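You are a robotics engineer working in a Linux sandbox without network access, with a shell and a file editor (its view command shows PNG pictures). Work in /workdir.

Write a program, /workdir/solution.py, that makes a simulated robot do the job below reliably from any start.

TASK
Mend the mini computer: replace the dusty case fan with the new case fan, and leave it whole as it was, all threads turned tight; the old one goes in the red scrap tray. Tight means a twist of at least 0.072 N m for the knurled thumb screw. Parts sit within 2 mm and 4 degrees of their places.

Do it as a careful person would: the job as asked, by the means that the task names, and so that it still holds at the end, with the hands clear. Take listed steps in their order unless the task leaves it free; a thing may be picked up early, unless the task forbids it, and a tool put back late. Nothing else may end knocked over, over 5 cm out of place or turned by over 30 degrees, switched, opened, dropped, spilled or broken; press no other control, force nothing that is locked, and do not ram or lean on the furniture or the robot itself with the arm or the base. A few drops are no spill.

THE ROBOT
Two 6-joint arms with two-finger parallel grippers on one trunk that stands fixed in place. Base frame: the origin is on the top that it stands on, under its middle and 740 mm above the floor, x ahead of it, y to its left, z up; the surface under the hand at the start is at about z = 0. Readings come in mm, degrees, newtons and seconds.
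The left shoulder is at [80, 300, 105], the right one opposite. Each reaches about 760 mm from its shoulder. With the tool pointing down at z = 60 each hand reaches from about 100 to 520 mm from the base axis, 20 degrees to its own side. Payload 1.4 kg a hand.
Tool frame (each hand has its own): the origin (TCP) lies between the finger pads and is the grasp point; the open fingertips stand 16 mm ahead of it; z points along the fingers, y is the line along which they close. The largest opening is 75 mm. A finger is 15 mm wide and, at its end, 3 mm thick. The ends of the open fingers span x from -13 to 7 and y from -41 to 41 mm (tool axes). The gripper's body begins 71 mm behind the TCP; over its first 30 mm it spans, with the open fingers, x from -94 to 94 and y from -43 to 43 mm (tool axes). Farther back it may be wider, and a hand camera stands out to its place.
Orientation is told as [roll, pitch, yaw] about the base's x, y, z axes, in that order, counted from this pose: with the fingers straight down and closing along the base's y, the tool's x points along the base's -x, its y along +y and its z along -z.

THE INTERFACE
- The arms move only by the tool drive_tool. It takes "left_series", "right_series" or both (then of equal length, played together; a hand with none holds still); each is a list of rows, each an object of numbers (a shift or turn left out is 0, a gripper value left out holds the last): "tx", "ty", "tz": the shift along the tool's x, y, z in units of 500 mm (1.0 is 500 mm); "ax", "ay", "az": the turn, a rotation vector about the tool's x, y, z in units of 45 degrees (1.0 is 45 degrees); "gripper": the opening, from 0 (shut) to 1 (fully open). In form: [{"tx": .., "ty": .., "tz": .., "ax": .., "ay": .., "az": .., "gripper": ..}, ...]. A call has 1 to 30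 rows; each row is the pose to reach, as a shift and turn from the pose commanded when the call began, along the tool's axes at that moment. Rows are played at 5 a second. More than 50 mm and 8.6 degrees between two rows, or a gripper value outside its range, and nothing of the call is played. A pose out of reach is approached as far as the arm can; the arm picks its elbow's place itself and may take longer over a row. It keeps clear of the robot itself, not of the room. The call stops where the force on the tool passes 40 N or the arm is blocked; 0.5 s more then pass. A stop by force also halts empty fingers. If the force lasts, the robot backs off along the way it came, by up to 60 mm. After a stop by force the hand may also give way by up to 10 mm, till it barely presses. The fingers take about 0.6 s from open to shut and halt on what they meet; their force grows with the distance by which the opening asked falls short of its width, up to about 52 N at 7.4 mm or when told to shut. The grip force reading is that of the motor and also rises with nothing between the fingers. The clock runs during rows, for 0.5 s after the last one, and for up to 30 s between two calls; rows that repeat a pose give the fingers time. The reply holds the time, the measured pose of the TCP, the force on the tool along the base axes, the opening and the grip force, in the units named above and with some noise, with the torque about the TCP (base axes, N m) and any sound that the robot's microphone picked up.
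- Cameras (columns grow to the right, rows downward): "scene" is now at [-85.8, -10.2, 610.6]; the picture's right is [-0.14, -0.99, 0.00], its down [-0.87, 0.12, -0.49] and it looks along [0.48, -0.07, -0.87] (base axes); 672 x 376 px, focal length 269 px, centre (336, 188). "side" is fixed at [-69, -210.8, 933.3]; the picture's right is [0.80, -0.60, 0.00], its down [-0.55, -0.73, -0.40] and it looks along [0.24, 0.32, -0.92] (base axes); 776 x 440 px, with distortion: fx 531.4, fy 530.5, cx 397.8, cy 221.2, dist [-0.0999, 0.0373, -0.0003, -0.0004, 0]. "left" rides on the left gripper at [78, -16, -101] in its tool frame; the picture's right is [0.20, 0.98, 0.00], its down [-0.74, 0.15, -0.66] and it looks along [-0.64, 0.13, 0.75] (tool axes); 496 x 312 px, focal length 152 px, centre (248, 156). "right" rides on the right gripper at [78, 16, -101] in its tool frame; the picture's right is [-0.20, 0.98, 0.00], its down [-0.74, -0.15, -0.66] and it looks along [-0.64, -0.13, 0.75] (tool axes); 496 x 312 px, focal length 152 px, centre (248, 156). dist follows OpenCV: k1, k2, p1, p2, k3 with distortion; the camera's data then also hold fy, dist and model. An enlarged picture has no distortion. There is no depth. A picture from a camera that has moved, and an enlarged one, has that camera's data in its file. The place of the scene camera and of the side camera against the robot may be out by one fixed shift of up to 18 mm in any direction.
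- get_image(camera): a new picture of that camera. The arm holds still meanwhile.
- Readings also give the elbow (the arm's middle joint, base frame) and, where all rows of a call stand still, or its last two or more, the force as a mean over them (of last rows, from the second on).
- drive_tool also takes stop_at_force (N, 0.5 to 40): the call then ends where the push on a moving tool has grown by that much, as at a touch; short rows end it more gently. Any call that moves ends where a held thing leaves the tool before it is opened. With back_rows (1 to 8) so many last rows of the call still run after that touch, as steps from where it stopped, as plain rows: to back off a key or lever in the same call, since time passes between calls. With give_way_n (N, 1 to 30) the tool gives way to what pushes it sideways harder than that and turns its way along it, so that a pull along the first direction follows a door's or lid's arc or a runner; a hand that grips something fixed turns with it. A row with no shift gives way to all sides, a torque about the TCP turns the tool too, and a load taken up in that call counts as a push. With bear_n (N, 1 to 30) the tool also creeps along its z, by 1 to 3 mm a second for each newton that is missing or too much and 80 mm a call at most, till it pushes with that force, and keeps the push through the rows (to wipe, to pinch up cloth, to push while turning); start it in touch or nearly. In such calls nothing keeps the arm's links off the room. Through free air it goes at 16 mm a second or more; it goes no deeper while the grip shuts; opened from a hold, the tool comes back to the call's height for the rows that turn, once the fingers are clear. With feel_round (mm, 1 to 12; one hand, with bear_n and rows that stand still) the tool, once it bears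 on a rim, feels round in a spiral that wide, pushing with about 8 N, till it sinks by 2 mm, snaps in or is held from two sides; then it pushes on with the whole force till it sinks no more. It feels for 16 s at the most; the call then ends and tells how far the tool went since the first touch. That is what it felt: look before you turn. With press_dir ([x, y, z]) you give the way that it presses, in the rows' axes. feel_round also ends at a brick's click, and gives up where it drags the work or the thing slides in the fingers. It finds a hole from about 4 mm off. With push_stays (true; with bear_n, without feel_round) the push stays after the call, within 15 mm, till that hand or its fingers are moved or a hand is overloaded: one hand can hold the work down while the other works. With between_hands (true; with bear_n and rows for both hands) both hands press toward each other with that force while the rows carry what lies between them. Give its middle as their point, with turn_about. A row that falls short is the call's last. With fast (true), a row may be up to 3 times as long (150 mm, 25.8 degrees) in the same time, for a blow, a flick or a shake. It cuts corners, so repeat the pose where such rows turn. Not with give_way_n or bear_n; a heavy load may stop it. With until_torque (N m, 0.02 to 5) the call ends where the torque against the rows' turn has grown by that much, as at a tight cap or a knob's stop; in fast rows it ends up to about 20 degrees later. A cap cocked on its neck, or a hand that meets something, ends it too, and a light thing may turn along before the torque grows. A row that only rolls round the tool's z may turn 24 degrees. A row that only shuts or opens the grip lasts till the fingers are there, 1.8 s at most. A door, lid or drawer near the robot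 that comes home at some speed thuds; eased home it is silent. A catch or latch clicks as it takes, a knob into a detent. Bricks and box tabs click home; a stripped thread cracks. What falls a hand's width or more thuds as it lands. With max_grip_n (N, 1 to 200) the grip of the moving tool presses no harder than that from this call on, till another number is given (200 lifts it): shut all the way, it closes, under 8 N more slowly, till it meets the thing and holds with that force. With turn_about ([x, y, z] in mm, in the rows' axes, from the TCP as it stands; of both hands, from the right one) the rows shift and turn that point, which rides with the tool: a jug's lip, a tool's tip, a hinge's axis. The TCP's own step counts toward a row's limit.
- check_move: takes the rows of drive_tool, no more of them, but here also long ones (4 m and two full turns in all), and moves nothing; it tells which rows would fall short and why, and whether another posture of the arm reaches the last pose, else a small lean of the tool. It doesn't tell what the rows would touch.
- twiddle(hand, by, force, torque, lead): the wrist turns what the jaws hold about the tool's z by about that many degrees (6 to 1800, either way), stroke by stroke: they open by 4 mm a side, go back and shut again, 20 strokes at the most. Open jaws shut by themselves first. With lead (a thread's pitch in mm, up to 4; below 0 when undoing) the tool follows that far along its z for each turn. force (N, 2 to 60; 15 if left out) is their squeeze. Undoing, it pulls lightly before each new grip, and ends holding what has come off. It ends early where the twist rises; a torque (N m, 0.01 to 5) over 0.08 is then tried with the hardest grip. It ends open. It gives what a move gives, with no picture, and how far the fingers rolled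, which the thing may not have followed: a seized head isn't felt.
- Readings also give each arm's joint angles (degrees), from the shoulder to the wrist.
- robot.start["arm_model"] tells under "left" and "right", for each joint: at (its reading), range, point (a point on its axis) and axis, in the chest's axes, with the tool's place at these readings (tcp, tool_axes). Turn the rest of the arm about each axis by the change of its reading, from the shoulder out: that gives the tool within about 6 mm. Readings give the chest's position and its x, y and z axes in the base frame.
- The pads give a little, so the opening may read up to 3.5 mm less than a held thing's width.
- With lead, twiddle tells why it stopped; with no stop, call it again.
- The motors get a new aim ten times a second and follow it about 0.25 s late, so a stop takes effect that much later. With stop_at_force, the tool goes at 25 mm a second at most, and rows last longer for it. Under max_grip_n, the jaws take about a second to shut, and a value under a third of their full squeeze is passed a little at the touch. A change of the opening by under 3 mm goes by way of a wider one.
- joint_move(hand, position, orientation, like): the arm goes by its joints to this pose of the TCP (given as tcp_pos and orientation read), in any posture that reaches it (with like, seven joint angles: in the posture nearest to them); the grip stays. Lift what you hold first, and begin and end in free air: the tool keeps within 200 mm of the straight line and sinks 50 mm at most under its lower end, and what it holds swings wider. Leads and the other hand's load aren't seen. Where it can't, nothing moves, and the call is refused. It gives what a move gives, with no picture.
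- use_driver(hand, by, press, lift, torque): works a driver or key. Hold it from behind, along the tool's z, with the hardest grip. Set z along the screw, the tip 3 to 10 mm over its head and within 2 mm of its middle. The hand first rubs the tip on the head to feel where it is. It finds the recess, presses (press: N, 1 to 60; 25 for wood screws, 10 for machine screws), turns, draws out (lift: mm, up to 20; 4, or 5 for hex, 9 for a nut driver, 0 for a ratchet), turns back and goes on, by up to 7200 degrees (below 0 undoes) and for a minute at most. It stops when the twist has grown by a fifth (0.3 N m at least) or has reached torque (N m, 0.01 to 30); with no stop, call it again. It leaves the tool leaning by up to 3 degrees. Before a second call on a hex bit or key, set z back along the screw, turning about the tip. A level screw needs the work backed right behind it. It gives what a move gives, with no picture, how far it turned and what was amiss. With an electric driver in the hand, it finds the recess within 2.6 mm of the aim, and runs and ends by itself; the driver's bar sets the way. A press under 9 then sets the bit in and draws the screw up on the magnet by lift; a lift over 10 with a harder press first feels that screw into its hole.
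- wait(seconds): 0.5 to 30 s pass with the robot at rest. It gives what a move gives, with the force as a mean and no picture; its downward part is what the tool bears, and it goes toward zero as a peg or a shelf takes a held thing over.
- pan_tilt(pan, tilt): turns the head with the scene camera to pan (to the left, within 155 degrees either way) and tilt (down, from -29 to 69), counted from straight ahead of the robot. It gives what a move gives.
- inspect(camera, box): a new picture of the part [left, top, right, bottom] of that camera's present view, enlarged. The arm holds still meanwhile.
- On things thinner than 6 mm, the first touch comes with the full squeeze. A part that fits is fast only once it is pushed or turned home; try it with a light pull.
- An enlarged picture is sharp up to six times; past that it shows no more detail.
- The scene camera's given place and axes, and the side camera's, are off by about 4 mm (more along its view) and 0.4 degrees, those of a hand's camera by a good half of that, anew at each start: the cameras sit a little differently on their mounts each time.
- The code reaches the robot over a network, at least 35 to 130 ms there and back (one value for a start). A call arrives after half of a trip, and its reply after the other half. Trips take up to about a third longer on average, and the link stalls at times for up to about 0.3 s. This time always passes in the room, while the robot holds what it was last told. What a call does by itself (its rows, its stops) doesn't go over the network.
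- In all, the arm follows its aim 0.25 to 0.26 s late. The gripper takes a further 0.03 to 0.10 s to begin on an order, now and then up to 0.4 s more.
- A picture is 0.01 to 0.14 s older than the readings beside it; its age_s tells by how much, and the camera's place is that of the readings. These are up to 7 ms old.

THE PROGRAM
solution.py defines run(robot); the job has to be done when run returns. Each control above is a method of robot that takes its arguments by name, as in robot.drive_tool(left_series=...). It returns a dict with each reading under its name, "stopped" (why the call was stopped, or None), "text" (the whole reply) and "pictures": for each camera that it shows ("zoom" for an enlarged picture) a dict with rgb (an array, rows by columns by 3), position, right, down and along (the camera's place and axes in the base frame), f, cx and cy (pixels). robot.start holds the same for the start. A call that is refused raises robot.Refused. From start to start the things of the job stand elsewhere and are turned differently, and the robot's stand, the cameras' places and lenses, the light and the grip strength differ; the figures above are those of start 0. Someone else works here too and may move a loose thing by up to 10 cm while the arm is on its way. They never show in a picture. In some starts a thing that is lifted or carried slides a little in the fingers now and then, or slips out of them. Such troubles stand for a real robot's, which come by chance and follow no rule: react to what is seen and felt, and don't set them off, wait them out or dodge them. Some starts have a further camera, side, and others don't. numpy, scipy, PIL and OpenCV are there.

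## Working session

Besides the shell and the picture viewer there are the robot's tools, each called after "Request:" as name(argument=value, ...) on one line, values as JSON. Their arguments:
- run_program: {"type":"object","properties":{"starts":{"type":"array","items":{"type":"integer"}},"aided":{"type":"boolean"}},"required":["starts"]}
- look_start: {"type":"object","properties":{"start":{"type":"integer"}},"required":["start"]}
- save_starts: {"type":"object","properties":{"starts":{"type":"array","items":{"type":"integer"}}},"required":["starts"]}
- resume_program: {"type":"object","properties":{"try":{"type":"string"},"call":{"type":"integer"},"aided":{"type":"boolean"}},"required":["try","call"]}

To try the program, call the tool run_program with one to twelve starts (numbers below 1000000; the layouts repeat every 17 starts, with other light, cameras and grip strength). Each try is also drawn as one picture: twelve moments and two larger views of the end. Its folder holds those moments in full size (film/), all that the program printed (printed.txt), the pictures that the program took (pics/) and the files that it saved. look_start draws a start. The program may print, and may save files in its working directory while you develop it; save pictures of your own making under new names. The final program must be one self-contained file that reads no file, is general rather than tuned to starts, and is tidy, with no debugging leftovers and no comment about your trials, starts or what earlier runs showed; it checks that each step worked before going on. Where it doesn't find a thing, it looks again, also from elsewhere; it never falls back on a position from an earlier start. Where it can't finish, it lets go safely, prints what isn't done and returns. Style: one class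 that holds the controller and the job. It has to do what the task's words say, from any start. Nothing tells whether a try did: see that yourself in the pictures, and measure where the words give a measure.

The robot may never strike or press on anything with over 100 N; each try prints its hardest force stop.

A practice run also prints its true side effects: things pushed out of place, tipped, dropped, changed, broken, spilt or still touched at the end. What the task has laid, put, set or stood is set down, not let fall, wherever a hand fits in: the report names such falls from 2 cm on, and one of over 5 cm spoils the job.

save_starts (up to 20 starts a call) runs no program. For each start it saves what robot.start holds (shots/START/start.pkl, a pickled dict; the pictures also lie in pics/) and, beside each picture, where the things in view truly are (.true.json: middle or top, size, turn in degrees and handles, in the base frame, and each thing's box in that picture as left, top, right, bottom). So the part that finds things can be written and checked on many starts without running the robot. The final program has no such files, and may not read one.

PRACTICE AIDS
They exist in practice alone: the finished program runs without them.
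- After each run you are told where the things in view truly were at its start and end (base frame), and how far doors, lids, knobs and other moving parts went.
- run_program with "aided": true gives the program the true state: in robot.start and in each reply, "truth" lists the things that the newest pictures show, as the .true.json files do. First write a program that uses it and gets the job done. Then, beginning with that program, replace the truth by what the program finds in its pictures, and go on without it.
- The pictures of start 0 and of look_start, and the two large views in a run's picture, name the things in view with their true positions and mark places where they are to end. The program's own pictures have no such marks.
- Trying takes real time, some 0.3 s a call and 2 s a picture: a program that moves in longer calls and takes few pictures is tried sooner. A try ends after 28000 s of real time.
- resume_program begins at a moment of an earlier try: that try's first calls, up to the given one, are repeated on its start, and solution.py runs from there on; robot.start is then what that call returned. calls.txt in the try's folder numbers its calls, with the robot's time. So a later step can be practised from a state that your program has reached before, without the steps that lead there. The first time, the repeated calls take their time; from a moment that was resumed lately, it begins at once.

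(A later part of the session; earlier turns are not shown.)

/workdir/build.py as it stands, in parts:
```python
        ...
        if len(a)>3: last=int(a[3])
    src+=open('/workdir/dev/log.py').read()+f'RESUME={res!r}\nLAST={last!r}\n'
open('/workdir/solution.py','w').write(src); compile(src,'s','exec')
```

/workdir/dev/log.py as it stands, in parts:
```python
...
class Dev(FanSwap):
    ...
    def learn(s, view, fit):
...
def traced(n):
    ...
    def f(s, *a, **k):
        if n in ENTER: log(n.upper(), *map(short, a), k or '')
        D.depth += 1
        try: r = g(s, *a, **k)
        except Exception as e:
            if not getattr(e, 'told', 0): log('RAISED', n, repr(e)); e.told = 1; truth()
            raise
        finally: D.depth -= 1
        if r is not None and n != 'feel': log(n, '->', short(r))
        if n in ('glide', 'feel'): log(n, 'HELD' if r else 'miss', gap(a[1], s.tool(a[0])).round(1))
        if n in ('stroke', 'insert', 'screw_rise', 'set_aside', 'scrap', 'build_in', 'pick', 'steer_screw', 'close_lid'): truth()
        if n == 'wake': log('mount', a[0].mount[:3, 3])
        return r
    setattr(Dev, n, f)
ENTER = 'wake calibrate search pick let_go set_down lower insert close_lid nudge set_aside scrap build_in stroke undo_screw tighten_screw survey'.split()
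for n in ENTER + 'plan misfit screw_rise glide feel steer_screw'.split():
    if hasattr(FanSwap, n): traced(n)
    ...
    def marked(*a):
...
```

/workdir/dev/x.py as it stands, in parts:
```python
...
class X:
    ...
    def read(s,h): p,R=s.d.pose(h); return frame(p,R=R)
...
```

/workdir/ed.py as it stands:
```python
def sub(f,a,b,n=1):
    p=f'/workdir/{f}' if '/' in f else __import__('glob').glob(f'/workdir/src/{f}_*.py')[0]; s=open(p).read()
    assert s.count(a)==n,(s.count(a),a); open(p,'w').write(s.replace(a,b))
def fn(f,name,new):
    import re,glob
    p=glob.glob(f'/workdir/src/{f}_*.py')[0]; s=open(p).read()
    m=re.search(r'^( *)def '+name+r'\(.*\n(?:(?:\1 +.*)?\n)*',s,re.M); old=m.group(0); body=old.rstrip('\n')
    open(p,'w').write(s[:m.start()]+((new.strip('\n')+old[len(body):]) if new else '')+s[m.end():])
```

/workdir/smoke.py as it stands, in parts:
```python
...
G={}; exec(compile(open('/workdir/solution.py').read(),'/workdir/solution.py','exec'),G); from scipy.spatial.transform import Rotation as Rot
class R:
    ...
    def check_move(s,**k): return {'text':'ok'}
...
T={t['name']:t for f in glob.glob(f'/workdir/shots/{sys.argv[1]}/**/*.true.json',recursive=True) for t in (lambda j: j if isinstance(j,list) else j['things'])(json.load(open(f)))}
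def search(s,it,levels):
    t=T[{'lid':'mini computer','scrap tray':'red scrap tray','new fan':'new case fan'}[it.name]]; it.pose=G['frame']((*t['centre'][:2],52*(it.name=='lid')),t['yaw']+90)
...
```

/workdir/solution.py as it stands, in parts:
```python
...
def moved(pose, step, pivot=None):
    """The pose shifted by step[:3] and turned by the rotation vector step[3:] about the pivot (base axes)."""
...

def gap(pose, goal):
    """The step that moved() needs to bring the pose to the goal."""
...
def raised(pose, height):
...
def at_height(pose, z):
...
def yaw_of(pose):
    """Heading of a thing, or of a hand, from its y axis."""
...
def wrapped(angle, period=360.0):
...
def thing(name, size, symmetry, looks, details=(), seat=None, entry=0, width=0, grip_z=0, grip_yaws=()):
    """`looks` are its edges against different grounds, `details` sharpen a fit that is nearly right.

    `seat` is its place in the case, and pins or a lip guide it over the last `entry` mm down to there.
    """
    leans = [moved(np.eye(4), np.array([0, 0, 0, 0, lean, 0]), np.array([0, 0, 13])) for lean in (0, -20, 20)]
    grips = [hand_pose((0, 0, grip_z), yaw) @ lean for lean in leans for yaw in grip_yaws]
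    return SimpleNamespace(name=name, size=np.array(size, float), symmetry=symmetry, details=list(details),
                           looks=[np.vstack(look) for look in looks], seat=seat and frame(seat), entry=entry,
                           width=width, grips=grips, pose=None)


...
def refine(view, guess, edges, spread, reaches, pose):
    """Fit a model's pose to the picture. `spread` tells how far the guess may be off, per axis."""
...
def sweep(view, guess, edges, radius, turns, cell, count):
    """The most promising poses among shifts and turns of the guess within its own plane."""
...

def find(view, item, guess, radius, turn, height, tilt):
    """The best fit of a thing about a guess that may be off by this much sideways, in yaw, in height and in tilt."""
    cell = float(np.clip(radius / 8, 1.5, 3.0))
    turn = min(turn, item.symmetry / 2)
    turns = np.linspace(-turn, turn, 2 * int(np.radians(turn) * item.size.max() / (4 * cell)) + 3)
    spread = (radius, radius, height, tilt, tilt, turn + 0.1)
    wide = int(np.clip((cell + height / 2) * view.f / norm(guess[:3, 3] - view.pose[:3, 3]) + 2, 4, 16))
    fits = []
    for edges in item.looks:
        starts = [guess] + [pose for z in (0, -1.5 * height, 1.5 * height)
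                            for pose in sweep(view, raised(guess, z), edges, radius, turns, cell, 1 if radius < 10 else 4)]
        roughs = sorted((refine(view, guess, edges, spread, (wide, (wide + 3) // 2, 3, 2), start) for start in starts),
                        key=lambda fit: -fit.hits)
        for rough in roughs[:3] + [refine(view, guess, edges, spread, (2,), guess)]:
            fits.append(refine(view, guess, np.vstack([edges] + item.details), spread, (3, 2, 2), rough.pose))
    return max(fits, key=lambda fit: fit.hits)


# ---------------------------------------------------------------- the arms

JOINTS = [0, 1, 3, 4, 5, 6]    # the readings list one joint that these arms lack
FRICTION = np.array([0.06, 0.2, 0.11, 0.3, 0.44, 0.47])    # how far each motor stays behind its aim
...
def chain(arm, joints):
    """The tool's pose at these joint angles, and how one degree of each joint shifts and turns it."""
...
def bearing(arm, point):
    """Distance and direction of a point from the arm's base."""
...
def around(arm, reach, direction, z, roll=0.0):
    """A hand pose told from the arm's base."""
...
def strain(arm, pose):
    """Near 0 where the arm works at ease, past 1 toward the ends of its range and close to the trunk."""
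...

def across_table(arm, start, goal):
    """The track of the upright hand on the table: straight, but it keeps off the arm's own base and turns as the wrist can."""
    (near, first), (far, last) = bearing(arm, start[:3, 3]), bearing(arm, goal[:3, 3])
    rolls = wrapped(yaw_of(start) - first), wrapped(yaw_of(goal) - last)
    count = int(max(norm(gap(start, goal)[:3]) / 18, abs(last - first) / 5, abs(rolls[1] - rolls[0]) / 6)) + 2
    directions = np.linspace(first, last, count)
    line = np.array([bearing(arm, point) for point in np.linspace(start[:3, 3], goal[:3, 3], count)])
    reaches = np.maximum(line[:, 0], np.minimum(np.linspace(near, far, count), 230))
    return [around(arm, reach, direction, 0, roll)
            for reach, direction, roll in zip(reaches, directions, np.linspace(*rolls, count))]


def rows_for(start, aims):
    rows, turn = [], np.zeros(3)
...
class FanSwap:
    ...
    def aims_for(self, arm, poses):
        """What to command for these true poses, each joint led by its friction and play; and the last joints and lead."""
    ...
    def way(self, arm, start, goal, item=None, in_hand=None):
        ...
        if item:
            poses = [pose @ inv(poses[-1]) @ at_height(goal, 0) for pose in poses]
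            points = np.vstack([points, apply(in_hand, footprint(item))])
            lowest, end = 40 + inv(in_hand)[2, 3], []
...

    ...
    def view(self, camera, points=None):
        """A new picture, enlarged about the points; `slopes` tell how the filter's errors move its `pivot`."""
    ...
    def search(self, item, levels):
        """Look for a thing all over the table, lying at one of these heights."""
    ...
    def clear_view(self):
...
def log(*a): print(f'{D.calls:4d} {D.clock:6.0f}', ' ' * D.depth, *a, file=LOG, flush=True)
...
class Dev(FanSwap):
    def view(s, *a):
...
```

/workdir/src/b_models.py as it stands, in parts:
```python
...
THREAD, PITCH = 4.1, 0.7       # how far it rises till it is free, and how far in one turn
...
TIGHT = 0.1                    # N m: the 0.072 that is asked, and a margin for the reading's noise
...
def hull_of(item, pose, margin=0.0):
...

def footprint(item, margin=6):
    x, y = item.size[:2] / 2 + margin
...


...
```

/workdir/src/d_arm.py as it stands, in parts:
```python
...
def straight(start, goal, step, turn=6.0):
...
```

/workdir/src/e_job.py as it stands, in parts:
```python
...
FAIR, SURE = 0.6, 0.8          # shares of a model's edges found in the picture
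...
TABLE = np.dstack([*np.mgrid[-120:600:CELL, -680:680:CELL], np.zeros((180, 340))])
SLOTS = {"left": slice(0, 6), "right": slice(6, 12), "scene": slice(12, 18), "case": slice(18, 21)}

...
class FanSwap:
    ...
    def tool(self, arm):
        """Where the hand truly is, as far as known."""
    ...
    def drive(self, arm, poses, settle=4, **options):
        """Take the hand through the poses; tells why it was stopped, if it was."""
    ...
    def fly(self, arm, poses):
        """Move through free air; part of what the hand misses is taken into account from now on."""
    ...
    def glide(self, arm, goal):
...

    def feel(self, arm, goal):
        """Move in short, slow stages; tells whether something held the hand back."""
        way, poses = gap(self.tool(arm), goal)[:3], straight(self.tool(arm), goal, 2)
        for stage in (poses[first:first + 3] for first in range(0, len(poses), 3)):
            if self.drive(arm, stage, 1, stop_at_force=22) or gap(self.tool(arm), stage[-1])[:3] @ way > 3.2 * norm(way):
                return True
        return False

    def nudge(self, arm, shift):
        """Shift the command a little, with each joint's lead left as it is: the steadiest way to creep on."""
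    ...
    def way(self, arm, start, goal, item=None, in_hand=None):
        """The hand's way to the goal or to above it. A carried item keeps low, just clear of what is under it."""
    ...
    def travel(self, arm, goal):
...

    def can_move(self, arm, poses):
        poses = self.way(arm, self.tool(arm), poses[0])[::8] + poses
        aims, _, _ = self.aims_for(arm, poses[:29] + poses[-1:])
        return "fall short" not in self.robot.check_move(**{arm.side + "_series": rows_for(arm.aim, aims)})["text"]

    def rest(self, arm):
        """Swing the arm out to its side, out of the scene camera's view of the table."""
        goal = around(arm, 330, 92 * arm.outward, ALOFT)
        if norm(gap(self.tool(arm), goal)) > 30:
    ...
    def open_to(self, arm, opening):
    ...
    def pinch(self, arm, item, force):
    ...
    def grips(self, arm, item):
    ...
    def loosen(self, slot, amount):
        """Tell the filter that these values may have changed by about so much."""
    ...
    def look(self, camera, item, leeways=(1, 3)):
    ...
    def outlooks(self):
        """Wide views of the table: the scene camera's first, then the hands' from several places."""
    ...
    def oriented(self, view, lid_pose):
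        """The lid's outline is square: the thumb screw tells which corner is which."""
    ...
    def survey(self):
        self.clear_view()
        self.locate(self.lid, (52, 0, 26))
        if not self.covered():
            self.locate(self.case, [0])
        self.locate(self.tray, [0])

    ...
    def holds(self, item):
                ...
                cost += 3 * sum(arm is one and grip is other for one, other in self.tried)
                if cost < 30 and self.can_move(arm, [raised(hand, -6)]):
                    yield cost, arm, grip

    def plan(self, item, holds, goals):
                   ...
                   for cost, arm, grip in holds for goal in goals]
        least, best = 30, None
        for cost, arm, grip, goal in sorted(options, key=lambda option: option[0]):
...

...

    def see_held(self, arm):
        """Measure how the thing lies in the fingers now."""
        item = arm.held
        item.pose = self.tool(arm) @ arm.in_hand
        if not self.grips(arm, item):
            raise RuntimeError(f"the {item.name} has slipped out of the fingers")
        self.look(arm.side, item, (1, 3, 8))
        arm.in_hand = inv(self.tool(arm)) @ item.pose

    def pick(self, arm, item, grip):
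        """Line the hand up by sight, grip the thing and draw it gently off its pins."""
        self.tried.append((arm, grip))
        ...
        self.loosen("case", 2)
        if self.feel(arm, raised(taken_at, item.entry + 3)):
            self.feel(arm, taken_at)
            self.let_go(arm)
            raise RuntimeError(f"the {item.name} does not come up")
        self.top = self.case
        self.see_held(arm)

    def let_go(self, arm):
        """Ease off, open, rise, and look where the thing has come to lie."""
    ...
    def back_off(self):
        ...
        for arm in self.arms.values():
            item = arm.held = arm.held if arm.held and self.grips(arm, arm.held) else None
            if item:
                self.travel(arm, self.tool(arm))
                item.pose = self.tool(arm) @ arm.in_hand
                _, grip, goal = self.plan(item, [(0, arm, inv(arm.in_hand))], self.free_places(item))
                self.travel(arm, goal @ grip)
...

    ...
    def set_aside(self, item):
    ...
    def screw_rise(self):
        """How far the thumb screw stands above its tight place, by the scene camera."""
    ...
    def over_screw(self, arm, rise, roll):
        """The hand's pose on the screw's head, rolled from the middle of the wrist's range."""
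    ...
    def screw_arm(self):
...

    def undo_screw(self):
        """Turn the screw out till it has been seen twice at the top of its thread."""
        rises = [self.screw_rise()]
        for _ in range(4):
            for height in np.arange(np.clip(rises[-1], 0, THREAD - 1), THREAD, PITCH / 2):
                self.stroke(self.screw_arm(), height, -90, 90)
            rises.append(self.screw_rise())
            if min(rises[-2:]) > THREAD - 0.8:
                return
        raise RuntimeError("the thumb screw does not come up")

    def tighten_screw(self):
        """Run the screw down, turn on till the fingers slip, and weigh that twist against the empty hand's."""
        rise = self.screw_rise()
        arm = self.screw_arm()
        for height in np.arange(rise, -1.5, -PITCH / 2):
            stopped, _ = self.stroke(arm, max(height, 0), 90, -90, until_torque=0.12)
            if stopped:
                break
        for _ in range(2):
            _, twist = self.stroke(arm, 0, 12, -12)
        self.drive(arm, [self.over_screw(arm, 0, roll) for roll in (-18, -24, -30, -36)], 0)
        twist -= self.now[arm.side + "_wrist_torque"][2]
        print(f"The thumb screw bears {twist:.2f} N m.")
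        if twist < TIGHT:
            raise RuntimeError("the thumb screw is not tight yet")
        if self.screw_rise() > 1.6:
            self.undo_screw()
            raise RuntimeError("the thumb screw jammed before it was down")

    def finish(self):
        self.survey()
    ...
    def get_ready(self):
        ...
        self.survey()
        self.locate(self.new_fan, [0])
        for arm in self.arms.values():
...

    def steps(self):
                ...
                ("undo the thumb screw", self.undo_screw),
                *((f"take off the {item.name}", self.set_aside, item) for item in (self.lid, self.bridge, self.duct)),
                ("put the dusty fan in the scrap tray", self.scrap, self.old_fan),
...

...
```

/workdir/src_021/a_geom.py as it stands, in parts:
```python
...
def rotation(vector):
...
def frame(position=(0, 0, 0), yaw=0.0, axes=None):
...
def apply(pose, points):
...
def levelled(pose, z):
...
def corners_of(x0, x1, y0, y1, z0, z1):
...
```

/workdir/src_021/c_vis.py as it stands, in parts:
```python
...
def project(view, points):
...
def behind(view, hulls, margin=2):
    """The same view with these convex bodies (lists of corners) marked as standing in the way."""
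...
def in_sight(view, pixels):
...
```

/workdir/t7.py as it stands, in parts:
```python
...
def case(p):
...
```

```bash
cd /workdir && cp -r src src_032 && python - <<'EOF'
from ed import *
fn('c','find','''
def find(view, item, guess, radius, turn, height, tilt):
    """The best fit of a thing about a guess that may be off by this much sideways, in yaw, in height and in tilt."""
    cell = float(np.clip(radius / 8, 1.5, 3.0))
    turn = min(turn, item.symmetry / 2)
    turns = np.linspace(-turn, turn, 2 * int(np.radians(turn) * item.size.max() / (4 * cell)) + 3)
    spread = (radius, radius, height, tilt, tilt, turn + 0.1)
    wide = int(np.clip((cell + height / 2) * view.f / norm(guess[:3, 3] - view.pose[:3, 3]) + 2, 4, 16))
    fits = []
    for edges in item.looks:
        starts = [guess]
        for z in (0, -1.5 * height, 1.5 * height):
            starts += sweep(view, raised(guess, z), edges, radius, turns, cell, 2 if radius < 10 else 4)
        roughs = sorted((refine(view, guess, edges, spread, reaches, start) for start in starts
                         for reaches in ((wide, (wide + 3) // 2, 3, 2), (4, 3, 2))), key=lambda fit: -fit.hits)
        poses = [fit.pose for fit in roughs]
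        poses = [pose for k, pose in enumerate(poses) if all(norm(gap(pose, better)) > 1 for better in poses[:k])]
        for pose in poses[:3] + [refine(view, guess, edges, spread, (2,), guess).pose]:
            fits.append(refine(view, guess, np.vstack([edges] + item.details), spread, (3, 2, 2), pose))
    return max(fits, key=lambda fit: fit.hits)
''')
sub('b','for lean in (0, -20, 20)]','for lean in (0, -20, 20, -35, 35)]')
fn('d','across_table','''
def across_table(arm, start, goal):
    """The hand's track on the table: straight, but it keeps off the arm's own base and turns as the wrist can."""
    (near, first), (far, last) = bearing(arm, start[:3, 3]), bearing(arm, goal[:3, 3])
    rolls = wrapped(yaw_of(start) - first), wrapped(yaw_of(goal) - last)
    count = int(max(norm(gap(start, goal)[:3]) / 18, abs(last - first) / 5, abs(rolls[1] - rolls[0]) / 6)) + 2
    line = np.array([bearing(arm, point) for point in np.linspace(start[:3, 3], goal[:3, 3], count)])
    reaches = np.maximum(line[:, 0], np.minimum(np.linspace(near, far, count), 230))
    track = [around(arm, reach, direction, 0, roll)
             for reach, direction, roll in zip(reaches, np.linspace(first, last, count), np.linspace(*rolls, count))]
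    leans = [gap(np.eye(4), inv(track[k]) @ at_height(pose, 0)) for k, pose in ((0, start), (-1, goal))]
    return [upright @ moved(np.eye(4), lean) for upright, lean in zip(track, np.linspace(*leans, count))]
''')
sub('e','''            poses = [pose @ inv(poses[-1]) @ at_height(goal, 0) for pose in poses]
''','')
EOF
cat > dev/exp_reach.py <<'EOF'

def build_in(self, item):
    import re
    self.clear_view(); arm = self.arms['left']
    def ok(poses):
        aims, joints, _ = self.aims_for(arm, poses)
        t = self.robot.r.check_move(left_series=rows_for(arm.aim, aims))['text']
        miss = norm(gap(chain(arm, joints + self.state[:6])[0], poses[-1]))
        m = re.search(r'row ([\d, ]+) \(row \d+: (.{12})', t)
        return ('ok' if 'fall short' not in t else m.group(1).replace(' ', '').replace(',', '') + ('B' if 'arm' in m.group(2) else 'J' + m.group(2)[6])) + (f'~{miss:.0f}' if miss > 2 else '')
    for reach in (70, 95, 120, 150, 460, 500, 540, 580):
        for roll in (0, 22, 45, 90):
            out = []
            for lean in (-35, -20, 0, 20, 35):
                g = around(arm, reach, -45, 14, roll) @ moved(np.eye(4), np.array([0, 0, 0, 0, lean, 0]), np.array([0, 0, 13]))
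                out.append(f"{lean}: {ok([around(arm, 250, 0, 185), around(arm, 250, -45, 185, roll), at_height(g, 185), at_height(g, 106), g]):9s} s{strain(arm, g):4.1f}")
            log('EXP', reach, roll, ' | '.join(out))
Dev.build_in = build_in
EOF
python build.py resume 032_start24 6 7; cat dev/exp_reach.py >> solution.py
```

```text
call 366
```

Request:
resume_program(try="032_start24", call=366, aided=true)

```text
start 24: the program ran to its end; ended at 716 s after 165 calls; force stops 0; side effects: none; picture: runs/033_start24/film.png
truly, at the start (base frame, mm): new case fan middle [24.0, 137.0, 5.0], turned 52.0 degrees; mini computer lid middle [265.0, 130.0, 63.0], turned -90.0 degrees; knurled thumb screw middle [206.0, 71.0, 63.0], turned -90.0 degrees; scrap top [240.0, -70.0, 4.0], turned -90.0 degrees; green cross screwdriver middle [381.0, 485.0, 70.0], turned -90.0 degrees; leaflet middle [471.0, -30.0, 133.0], turned -85.0 degrees; screwdriver foot middle [380.0, 485.0, 20.0], turned -90.0 degrees; mini computer middle [265.0, 130.0, 29.0], turned -90.0 degrees; netbook blower middle [288.0, 480.0, 4.0], turned -90.0 degrees; red scrap tray middle [240.0, -70.0, 15.0], turned -90.0 degrees; screw rail middle [200.0, 465.0, 9.0], turned -90.0 degrees; flat netbook battery middle [290.0, 592.0, 17.0], turned 0.0 degrees; battery rest middle [290.0, 585.0, 6.0], turned 0.0 degrees; black pack lid middle [345.0, -560.0, 14.0], turned -90.0 degrees; nickel contact plate middle [167.0, -490.0, 15.0], turned -90.0 degrees; green guard board middle [222.0, -550.0, 15.0], turned -90.0 degrees
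truly, at the end (base frame, mm): new case fan middle [24.0, 137.0, 5.0], turned 52.0 degrees; orange air duct middle [469.0, 391.0, 5.0], turned -2.0 degrees; blue drive bridge middle [134.0, 102.0, 7.0], turned -92.0 degrees; mini computer lid middle [323.0, 334.0, 11.0], turned -92.0 degrees; knurled thumb screw middle [262.0, 277.0, 13.0], turned 81.0 degrees; dusty case fan middle [241.0, -70.0, 9.0], turned -90.0 degrees; scrap top [240.0, -70.0, 4.0], turned -90.0 degrees; nickel contact plate middle [167.0, -570.0, 15.0], turned -90.0 degrees; nickel contact plate middle [167.0, -530.0, 15.0], turned -90.0 degrees; slotted parts block middle [182.0, -550.0, 7.0], turned -90.0 degrees; nickel contact plate middle [167.0, -490.0, 15.0], turned -90.0 degrees; screw rail middle [200.0, 465.0, 9.0], turned -90.0 degrees; flat netbook battery middle [290.0, 592.0, 17.0], turned 0.0 degrees; green guard board middle [222.0, -550.0, 15.0], turned -90.0 degrees; battery rest middle [290.0, 585.0, 6.0], turned 0.0 degrees; netbook blower middle [288.0, 480.0, 4.0], turned -90.0 degrees
Done.
```

```bash
cd /workdir; grep EXP runs/033*/log.txt | cut -c13-
```

```text
 EXP 70 0 -35: 45B       s227.8 | -20: 45B       s98.6 | 0: 45B       s25.6 | 20: 5B        s 5.5 | 35: 5B        s 1.7
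 EXP 70 22 -35: 45B       s191.2 | -20: 5B        s97.1 | 0: 5B        s27.1 | 20: 5B        s 6.1 | 35: ok        s 2.0
 EXP 70 45 -35: 45B       s131.6 | -20: 45B       s92.9 | 0: 5B        s32.4 | 20: ok        s 8.5 | 35: ok        s 3.1
 EXP 70 90 -35: 45B       s61.4 | -20: 45B       s81.7 | 0: 45B       s59.9 | 20: 45B       s25.2 | 35: 45J4      s12.3
 EXP 95 0 -35: 45B       s134.3 | -20: 45B       s53.5 | 0: 5B        s11.8 | 20: 5B        s 2.0 | 35: ok        s 0.5
 EXP 95 22 -35: 5B        s116.8 | -20: 5B        s52.6 | 0: 5B        s12.7 | 20: ok        s 2.3 | 35: ok        s 0.6
 EXP 95 45 -35: 5B        s81.5 | -20: 5B        s50.1 | 0: ok        s15.8 | 20: ok        s 3.6 | 35: ok        s 1.1
 EXP 95 90 -35: 5B        s34.9 | -20: 5B        s43.8 | 0: 5B        s33.4 | 20: 5B        s15.2 | 35: 5B        s 7.5
 EXP 120 0 -35: 45B       s75.2 | -20: 45B       s27.1 | 0: 5B        s 4.8 | 20: ok        s 0.6 | 35: ok        s 0.1
 EXP 120 22 -35: 5B        s66.0 | -20: 5B        s26.6 | 0: ok        s 5.3 | 20: ok        s 0.7 | 35: ok        s 0.1
 EXP 120 45 -35: 5B        s45.8 | -20: ok        s25.2 | 0: ok        s 7.0 | 20: ok        s 1.3 | 35: ok        s 0.3
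 EXP 120 90 -35: 5J6       s18.3 | -20: 5B        s22.0 | 0: ok        s17.0 | 20: ok        s 8.0 | 35: ok        s 4.0
 EXP 150 0 -35: 45B       s34.6 | -20: 5B        s10.6 | 0: 5B        s 1.4 | 20: ok        s 0.1 | 35: ok        s 0.0
 EXP 150 22 -35: 5B        s30.2 | -20: ok        s10.4 | 0: ok        s 1.5 | 20: ok        s 0.1 | 35: ok        s 0.0
 EXP 150 45 -35: ok        s20.5 | -20: ok        s 9.8 | 0: ok        s 2.2 | 20: ok        s 0.3 | 35: ok        s 0.1
 EXP 150 90 -35: ok        s 7.8 | -20: ok        s 8.7 | 0: ok        s 6.6 | 20: ok        s 3.1 | 35: ok        s 1.6
 EXP 460 0 -35: ok        s 0.2 | -20: ok        s 1.8 | 0: ok        s13.0 | 20: ok~19     s50.4 | 35: ok~34     s100.2
 EXP 460 22 -35: ok        s 0.3 | -20: ok        s 1.8 | 0: ok        s11.8 | 20: ok~17     s43.5 | 35: ok~31     s85.2
 EXP 460 45 -35: ok        s 0.6 | -20: ok        s 2.0 | 0: ok        s 8.7 | 20: ok~11     s27.1 | 35: ok~22     s50.0
 EXP 460 90 -35: ok        s 3.6 | -20: ok        s 3.1 | 0: ok        s 3.1 | 20: ok        s 3.9 | 35: ok        s 4.8
 EXP 500 0 -35: ok        s 1.9 | -20: ok        s 8.7 | 0: ok~21     s42.3 | 20: ok~28     s131.5 | 35: ok~43     s237.6
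 EXP 500 22 -35: ok        s 2.2 | -20: ok        s 8.9 | 0: ok~9      s39.1 | 20: ok~33     s115.9 | 35: 3J4~39    s206.0
 EXP 500 45 -35: ok        s 3.6 | -20: ok        s 9.5 | 0: ok~9      s30.4 | 20: ok~19     s77.3 | 35: ok~30     s129.4
 EXP 500 90 -35: ok        s13.0 | -20: ok        s12.0 | 0: ok        s12.5 | 20: ok        s15.1 | 35: ok        s18.0
 EXP 540 0 -35: ok        s 9.1 | -20: ok        s30.5 | 0: ok~25     s113.4 | 20: ok~40     s300.7 | 35: ok~54     s505.0
 EXP 540 22 -35: ok~15     s10.4 | -20: ok        s31.0 | 0: ok~24     s105.9 | 20: ok~38     s269.2 | 35: ok~50     s444.6
 EXP 540 45 -35: ok~10     s14.9 | -20: ok        s32.6 | 0: ok~22     s85.7 | 20: ok~32     s188.9 | 35: ok~41     s294.4
 EXP 540 90 -35: ok~10     s40.8 | -20: ok~10     s38.6 | 0: ok~13     s40.3 | 20: ok~21     s46.8 | 35: ok~23     s53.6
 EXP 580 0 -35: ok        s31.7 | -20: ok~18     s86.0 | 0: ok~39     s264.3 | 20: ok~53     s622.0 | 35: ok~66     s986.9
 EXP 580 22 -35: ok        s35.1 | -20: ok~20     s87.2 | 0: ok~38     s249.1 | 20: ok~51     s563.4 | 35: ok~62     s879.4
 EXP 580 45 -35: ok        s47.2 | -20: ok~25     s90.9 | 0: ok~35     s207.2 | 20: ok~45     s411.3 | 35: ok~53     s606.9
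 EXP 580 90 -35: ok~26     s108.7 | -20: ok~26     s104.1 | 0: ok~26     s107.9 | 20: ok~28     s121.7 | 35: ok~30     s135.9
```

```bash
cd /workdir && python - <<'EOF'
from ed import *
sub('b','''def footprint(item''','''def walls_between(case, eye, point):
    """Those walls of the case that stand between an eye and a point."""
    sides = [case.pose @ frame(yaw=yaw) for yaw in (0, 90, 180, 270)]
    return [apply(side, corners_of(72.5, 75, -72, 72, 0, 58)) for side in sides
            if np.prod(apply(inv(side), [eye, point])[:, 0] - 74) < 0]


def footprint(item''')
fn('e','feel','''
    def feel(self, arm, goal):
        """Move up or down in short, slow stages; tells whether something held the hand back."""
        poses = straight(self.tool(arm), goal, 2)
        for stage in (poses[first:first + 3] for first in range(0, len(poses), 3)):
            if self.drive(arm, stage, 1, stop_at_force=22) or self.tool(arm)[2, 3] > max(stage[-1][2, 3], goal[2, 3]) + 3.2:
                return True
        return False
''')
fn('e','can_move','''
    def can_move(self, arm, poses):
        poses = self.way(arm, self.tool(arm), poses[0])[::8] + poses
        aims, joints, _ = self.aims_for(arm, poses[:29] + poses[-1:])
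        if norm(gap(chain(arm, joints + self.state[SLOTS[arm.side]])[0], poses[-1])) > 2:
            return False
        return "fall short" not in self.robot.check_move(**{arm.side + "_series": rows_for(arm.aim, aims)})["text"]
''')
fn('e','sight','''
    def clear_sight(self, camera, item, pose, margin):
        """A view of a thing at this pose, with what stands in its way marked."""
        arm, view = self.arms.get(camera), self.view(camera, hull_of(item, pose, margin))
        if arm and arm.held and arm.held is not item:
            view = behind(view, [hull_of(arm.held, self.tool(arm) @ arm.in_hand)])
        if item is not self.case and item is not self.lid:
            view = behind(view, walls_between(self.case, view.pose[:3, 3], pose[:3, 3]))
        return view

    def sight(self, camera, item, leeways):
        """Fit a thing near where it was last seen, with growing leeway; gives the view, or None if it isn't there."""
        guess, sights = levelled(item.pose, item.pose[2, 3]) if item is self.top else item.pose, []
        for leeway in leeways:
            view = self.clear_sight(camera, item, guess, 6 + 6 * leeway)
            sights.append((find(view, item, guess, *leeway * np.array([6, 2, 2.5, 1.2])), view))
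            if sights[-1][0].share > SURE:
                break
        fit, view = max(sights, key=lambda sight: sight[0].share)
        if fit.share < FAIR:
            return None
        if item is self.top:
            self.learn(view, fit)
            self.case.pose = fit.pose @ inv(item.seat)
        item.pose = fit.pose
        return view
''')
fn('e','search','''
    def candidates(self, outlook, item):
        """Fits of a thing in one patch of the table after another, outward from where it was; each with its view."""
        rivals = [other for other in (self.case, self.old_fan, self.new_fan)
                  if other is not item and other.size[0] == item.size[0]]
        middle, lies = ((250, 0), LEVEL) if item.pose is None else (item.pose[:2, 3], LEVEL + ASLANT)
        for shift in sorted(np.mgrid[-200:201:200, -400:401:200].reshape(2, -1).T, key=norm):
            patch = frame((*(middle + shift), 0))
            if in_sight(outlook, project(outlook, apply(patch, corners_of(-60, 60, -60, 60, 0, 0)))).any():
                view = self.view(outlook.camera, hull_of(item, patch, 130))
                rough = max((find(view, item, patch @ lie, 110, 180, 6, 6) for lie in lies), key=lambda fit: fit.share)
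                view = self.clear_sight(outlook.camera, item, rough.pose, 25)
                fit, *others = [find(view, each, rough.pose, 20, 10, 12, 10) for each in [item] + rivals]
                if -25 < fit.pose[2, 3] < 85 and all(fit.share > other.share for other in others):
                    yield fit, view

    def search(self, item):
        for outlook in self.outlooks():
            best = 0.7
            for fit, view in self.candidates(outlook, item):
                if fit.share > best:
                    best, item.pose = fit.share, self.oriented(view, fit.pose) if item is self.lid else fit.pose
                if best > SURE:
                    break
            if best > 0.7:
                return self.clear_view()
        raise RuntimeError(f"the {item.name} cannot be found")
''')
fn('e','locate','''
    def locate(self, item):
        """Find a thing with the scene camera, wherever it has got to."""
        if item.pose is None or not self.sight("scene", item, (1.5, 4)):
            self.search(item)
            if item is self.top:
                self.state[SLOTS["case"]] = *item.pose[:2, 3], yaw_of(item.pose)
                self.loosen("case", 100)
                self.look("scene", item)
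''')
sub('e','self.locate(self.lid, (52, 0, 26))','self.locate(self.lid)')
sub('e','self.locate(self.case, [0])','self.locate(self.case)')
sub('e','self.locate(self.tray, [0])','self.locate(self.tray)')
sub('e','self.locate(self.new_fan, [0])','self.locate(self.new_fan)')
sub('e','''SLOTS = {''','''LEVEL = [frame((0, 0, z)) for z in (0, 26, 52)]    # the ways in which a thing may lie
ASLANT = [frame((0, 0, 35), axes=rotation(turn)) for turn in ((28, 0, 0), (-28, 0, 0), (0, 28, 0), (0, -28, 0))]
SLOTS = {''')
sub('e','if cost < 30 and self.can_move(arm, [raised(hand, -6)])','if cost < 35 and self.can_move(arm, [raised(hand, -6)])')
sub('e','least, best = 30, None','least, best = 45, None')
fn('e','see_held','''
    def see_held(self, arm):
        """Measure how the thing lies in the fingers now; gives how far it has swung between them."""
        item, before = arm.held, arm.in_hand
        item.pose = self.tool(arm) @ before
        if not self.grips(arm, item):
            raise RuntimeError(f"the {item.name} has slipped out of the fingers")
        self.look(arm.side, item, (1, 3, 8))
        arm.in_hand = inv(self.tool(arm)) @ item.pose
        return abs(gap(before, arm.in_hand)[4])
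''')
sub('e','''        if self.feel(arm, raised(taken_at, item.entry + 3)):
            self.feel(arm, taken_at)
            self.let_go(arm)
            raise RuntimeError(f"the {item.name} does not come up")
        self.top = self.case
        self.see_held(arm)
''','''        top, self.top = self.top, self.case
        if self.feel(arm, raised(taken_at, item.entry + 3.5)) or self.see_held(arm) > 3 and item is top:
            self.feel(arm, taken_at)
            self.let_go(arm)
            self.top = top
            raise RuntimeError(f"the {item.name} does not come up freely")
''')
sub('e','''            item = arm.held = arm.held if arm.held and self.grips(arm, arm.held) else None
            if item:
                self.travel(arm, self.tool(arm))
                item.pose = self.tool(arm) @ arm.in_hand
''','''            item = arm.held
            if item:
                item.pose = self.tool(arm) @ arm.in_hand
                arm.held = item if self.pinch(arm, item, 25) else None
            if arm.held:
                self.travel(arm, self.tool(arm))
''')
fn('e','stroke','''
    def grip_screw(self, arm, rise, roll, force):
        here = self.tool(arm)
        if norm(gap(here, self.over_screw(arm, rise, 0))[:3]) > 10:
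            self.open_to(arm, 30)
            self.travel(arm, self.over_screw(arm, rise, roll))
            self.look(arm.side, self.lid)
            self.glide(arm, self.over_screw(arm, rise + 15, roll))
            if self.feel(arm, self.over_screw(arm, rise, roll)):
                raise RuntimeError("the fingers do not get round the thumb screw")
        else:
            start = wrapped(yaw_of(here) - bearing(arm, here[:3, 3])[1])
            rolls = np.linspace(start, roll, int(abs(roll - start) / 7.5) + 2)
            self.fly(arm, [self.over_screw(arm, rise, each) for each in rolls[1:]])
        self.loosen("case", 2)
        self.look(arm.side, self.lid)
        for _ in range(2):
            if norm(gap(self.tool(arm), self.over_screw(arm, rise, roll))[:3]) > 1:
                self.glide(arm, self.over_screw(arm, rise, roll))
        if not self.pinch(arm, self.screw, force):
            raise RuntimeError("the fingers did not get the thumb screw")

    def turn_screw(self, arm, first, last, **options):
        """Take the screw from one rise to another by half turns; each also undoes the drag of those before it."""
        sense, home = np.sign(last - first), self.over_screw(arm, 0, 0)
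        for rise in np.arange(first, last, sense * PITCH / 2).clip(0):
            self.grip_screw(arm, rise, -90 * sense, 30)
            shift = np.r_[np.clip(0.4 * gap(self.over_screw(arm, 0, 0), home)[:2], -3, 3), sense * PITCH / 2]
            stopped = self.drive(arm, [frame(part * shift) @ self.over_screw(arm, rise, (180 * part - 90) * sense)
                                       for part in np.linspace(0, 1, 27)[1:]], 0, **options)
            self.open_to(arm, 27)
            if stopped:
                break

    def twist(self, arm, start):
        """Roll the hand on from this angle step by step; gives the mean twist that it meets toward the end."""
        twists = []
        for roll in start - 6 * np.arange(1, 9):
            self.drive(arm, [self.over_screw(arm, 0, roll)], 0)
            twists.append(self.now[arm.side + "_wrist_torque"][2])
        return np.mean(twists[3:])
''')
fn('e','undo_screw','''
    def undo_screw(self):
        """Turn the screw out by its whole thread, and on till it has been seen twice at the top of it."""
        self.survey()
        rises = [0]
        for _ in range(4):
            self.turn_screw(self.screw_arm(), np.clip(rises[-1], 0, THREAD - 1), THREAD)
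            rises.append(self.screw_rise())
            if min(rises[-2:]) > THREAD - 0.8:
                return
        raise RuntimeError("the thumb screw does not come up")

    def take_off_lid(self):
        if self.tried and self.top is self.lid:    # the screw may still hold it
            self.undo_screw()
        self.set_aside(self.lid)
''')
fn('e','tighten_screw','''
    def tighten_screw(self):
        """Run the screw down, turn on till the fingers slip, and weigh that twist against the empty hand's."""
        rise = max(self.screw_rise(), 0)
        arm = self.screw_arm()
        self.turn_screw(arm, rise, -1.5, until_torque=0.12)
        for force in (30, 40, 50):
            self.grip_screw(arm, 0, 48, force)
            twist = self.twist(arm, 48)
            self.open_to(arm, 27)
            twist -= self.twist(arm, 0)
            if twist > TIGHT:
                break
        else:
            raise RuntimeError("the thumb screw is not tight yet")
        if self.screw_rise() > 1.6:
            self.undo_screw()
            raise RuntimeError("the thumb screw jammed before it was down")
        print(f"The thumb screw bears {twist:.2f} N m.")
''')
sub('e','''                *((f"take off the {item.name}", self.set_aside, item) for item in (self.lid, self.bridge, self.duct)),''','''                ("take off the lid", self.take_off_lid),
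                *((f"take out the {item.name}", self.set_aside, item) for item in (self.bridge, self.duct)),''')
sub('dev/log.py',"('stroke', 'insert',","('grip_screw', 'twist', 'insert',")
sub('dev/log.py',"build_in stroke undo","build_in grip_screw turn_screw undo")
sub('dev/log.py',"glide feel steer_screw'","glide feel steer_screw twist'")
EOF
sed -i 's/def search(s,it,levels)/def search(s,it)/' smoke.py
python build.py dev && timeout 250 python smoke.py 3 2>&1 | tail -3
cat > tsearch.py <<'EOF'
import sys,time
src=open('/workdir/smoke.py').read().split('from types import')[0]
for s in sys.argv[1:]:
    sys.argv[1]=s; g={}; exec(src,g); G=g['G']; j=G['Dev'](G['Spy'](g['R']())); j.clear_view=lambda:None; j.outlooks=lambda:iter([j.view('scene')]); t=time.time(); out=[]
    for it in (j.lid,j.tray,j.new_fan):
        try: j.locate(it); out.append(G['ps'](it.pose))
        except RuntimeError as e: out.append(str(e)); j.case.pose=G['frame']((265,30,0)) if j.case.pose is None else j.case.pose
    print(s,out,round(time.time()-t),flush=True)
EOF
timeout 300 python tsearch.py 0 7; cut -c1-150 /tmp/smoke/log.txt | tail -40
```

```text
The thumb screw bears 0.00 N m.
Done.
  64      0   fit 64 scene new fan r110 share 0.50 hits 90/272 (298.8,25.1,23.7 y0.0 t4.9) d [48.8 25.1 -2.3 -0.8  4.8 -0. ] 1.1s
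  64      0   fit 64 scene new fan r110 share 0.49 hits 88/180 (284.6,20.1,47.6 y-3.3 t5.3) d [34.6 20.1 -4.4 -5.3 -0.3 -3.3] 1.1s
  65      0   fit 65 scene new fan r20 share 0.26 hits 47/272 (302.2,24.9,25.2 y-0.8 t21.9) d [ 3.3 -0.2  1.5 -3.6 16.7 -1.6] 0.7s
  65      0   fit 65 scene dusty fan r20 share 0.27 hits 51/280 (302.1,25.0,26.0 y-2.5 t20.2) d [ 3.2 -0.1  2.2 -0.5 15.4 -2.9] 0.8s
  66      0   fit 66 scene new fan r110 share 0.29 hits 52/272 (30.8,-10.7,-0.0 y-0.5 t3.4) d [-19.2 -10.7  -0.   -0.5   3.4  -0.5] 1.4s
  66      0   fit 66 scene new fan r110 share 0.25 hits 45/272 (24.6,-9.4,26.7 y0.5 t9.3) d [-25.4  -9.4   0.7  -5.    7.8   0.1] 1.4s
  66      0   fit 66 scene new fan r110 share 0.24 hits 44/272 (19.3,-8.8,47.6 y-0.6 t3.0) d [-30.7  -8.8  -4.4   1.7   2.5  -0.5] 1.5s
  67      0   fit 67 scene new fan r20 share 0.14 hits 26/272 (28.7,-20.5,4.8 y-3.8 t17.8) d [-2.1 -9.8  4.9 16.8  3.6 -2.7] 1.0s
  67      0   fit 67 scene dusty fan r20 share 0.14 hits 27/280 (28.4,-20.4,6.4 y-3.4 t18.4) d [-2.5 -9.7  6.4 18.3  0.9 -2.7] 1.0s
  68      0   fit 68 scene new fan r110 share 0.31 hits 56/180 (294.4,-226.6,-0.7 y-4.1 t19.6) d [ 44.4 -26.6  -0.7  -4.6  19.   -5. ] 1.2s
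  68      0   fit 68 scene new fan r110 share 0.31 hits 57/180 (279.1,-217.4,22.6 y-4.8 t21.1) d [ 29.1 -17.4  -3.4  -4.7  20.6  -5.7] 1.2s
  68      0   fit 68 scene new fan r110 share 0.32 hits 58/272 (248.7,-200.7,54.4 y-0.1 t0.9) d [-1.3 -0.7  2.4 -0.6 -0.7 -0.1] 1.2s
  69      0   fit 69 scene new fan r20 share 0.17 hits 31/272 (247.5,-200.3,55.7 y-0.4 t1.1) d [-1.2  0.4  1.3 -0.2 -0.1 -0.3] 0.8s
  69      0   fit 69 scene dusty fan r20 share 0.16 hits 30/280 (222.2,-207.7,44.5 y13.5 t30.7) d [-26.4  -7.   -9.8  28.5 -11.9   9.8] 0.8s
  70      0   fit 70 scene new fan r110 share 0.75 hits 135/272 (192.0,207.8,-5.0 y-2.1 t1.9) d [-58.    7.8  -5.   -0.    1.9  -2.1] 1.2s
  70      0   fit 70 scene new fan r110 share 0.68 hits 122/272 (185.7,202.5,9.2 y-2.1 t4.4) d [-64.3   2.5 -16.8  -3.8   2.3  -2.2] 1.4s
  70      0   fit 70 scene new fan r110 share 0.52 hits 93/272 (175.0,193.7,32.2 y-1.4 t10.8) d [-75.   -6.3 -19.8 -10.1   3.9  -1.7] 1.2s
  71      0   fit 71 scene new fan r20 share 0.41 hits 74/272 (194.9,210.3,-11.8 y-1.5 t2.7) d [ 3.   2.5 -6.8 -0.9  0.6  0.6] 0.7s
  71      0   fit 71 scene dusty fan r20 share 0.34 hits 65/280 (195.5,211.1,-12.7 y-1.3 t5.3) d [ 3.6  3.3 -7.8  3.   2.4  0.9] 0.9s
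  72      0   fit 72 scene new fan r110 share 0.37 hits 66/272 (496.7,11.3,1.2 y-22.3 t5.7) d [ 46.7  11.3   1.2   5.    2.8 -22.2] 1.1s
  72      0   fit 72 scene new fan r110 share 0.39 hits 70/272 (471.6,10.1,26.7 y-25.7 t7.8) d [ 21.6  10.1   0.7   4.1   6.7 -25.5] 1.2s
  72      0   fit 72 scene new fan r110 share 0.43 hits 77/272 (502.3,-113.6,58.8 y-10.5 t12.3) d [  52.3 -113.6    6.8   -8.1    9.2  -11.1] 1.0s
  73      0   fit 73 scene new fan r20 share 0.37 hits 66/272 (531.9,-138.9,36.0 y-9.4 t16.4) d [ 29.6 -25.4 -22.8   3.    5.9   0.2] 0.6s
  73      0   fit 73 scene dusty fan r20 share 0.36 hits 68/280 (530.9,-138.7,36.9 y-9.3 t16.8) d [ 28.6 -25.2 -21.9   3.    6.4   0.3] 0.6s
  74      0   fit 74 scene new fan r110 share 0.30 hits 54/272 (57.5,-236.5,1.8 y-0.6 t0.8) d [  7.5 -36.5   1.8   0.2   0.8  -0.6] 1.0s
  74      0   fit 74 scene new fan r110 share 0.33 hits 59/272 (51.8,-230.1,23.1 y-2.4 t12.6) d [  1.8 -30.1  -2.9  -5.2  11.5  -2.9] 1.0s
  74      0   fit 74 scene new fan r110 share 0.32 hits 57/272 (61.3,-222.2,48.2 y-3.2 t20.5) d [ 11.3 -22.2  -3.8  -8.5  18.6  -4.7] 1.1s
  75      0   fit 75 scene new fan r20 share 0.18 hits 32/272 (53.2,-232.0,17.8 y-2.5 t11.3) d [ 1.4 -1.9 -5.3 -0.7 -1.9  0.1] 0.9s
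  75      0   fit 75 scene dusty fan r20 share 0.17 hits 31/280 (53.1,-231.9,17.9 y-2.4 t11.1) d [ 1.3 -1.8 -5.2 -0.3 -1.9  0.1] 1.0s
  76      0   fit 76 scene new fan r110 share 0.37 hits 66/272 (57.1,310.2,2.4 y-2.0 t7.4) d [  7.1 110.2   2.4  -7.2  -1.7  -1.9] 1.0s
  76      0   fit 76 scene new fan r110 share 0.39 hits 70/272 (167.2,198.0,22.4 y-3.0 t9.6) d [117.2  -2.   -3.6  -9.6  -0.1  -3. ] 1.0s
  76      0   fit 76 scene new fan r110 share 0.56 hits 101/272 (173.4,192.4,35.7 y-1.6 t10.4) d [123.4  -7.6 -16.3  -8.5   5.9  -2. ] 1.1s
  77      0   fit 77 scene new fan r20 share 0.39 hits 71/272 (189.8,206.2,-0.4 y-2.0 t3.8) d [ 16.4  13.8 -36.1   5.7  -3.4  -0.1] 0.8s
  77      0   fit 77 scene dusty fan r20 share 0.33 hits 62/280 (187.5,203.9,5.5 y-1.9 t5.5) d [ 14.2  11.5 -30.2   4.1  -2.6   0. ] 0.7s
  78      0   fit 78 scene new fan r110 share 0.40 hits 72/272 (563.6,-147.0,1.5 y-10.2 t3.2) d [113.6  53.    1.5  -1.6   2.8 -10.2] 1.2s
  78      0   fit 78 scene new fan r110 share 0.43 hits 77/272 (526.3,-137.6,36.2 y-10.2 t6.8) d [ 76.3  62.4  10.2  -1.4   6.7 -10.3] 1.4s
  78      0   fit 78 scene new fan r110 share 0.39 hits 71/272 (515.1,-135.3,47.4 y-9.8 t9.0) d [ 65.1  64.7  -4.6  -6.8   5.9 -10.1] 1.4s
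  79      0   fit 79 scene new fan r20 share 0.38 hits 69/272 (523.1,-136.8,39.3 y-10.4 t8.1) d [-3.2  0.8  3.1 -0.   1.3 -0.2] 0.8s
  79      0   fit 79 scene dusty fan r20 share 0.39 hits 73/280 (526.3,-137.7,40.2 y-10.2 t16.5) d [ 0.  -0.1  4.  -0.2  9.7 -0.5] 0.9s
  80      0   fit 80 scene new fan r110 share 0.47 hits 84/272 (487.6,229.1,-2.7 y-32.3 t11.5) d [ 37.6  29.1  -2.7  -7.2   9.2 -32.8] 1.4s
```

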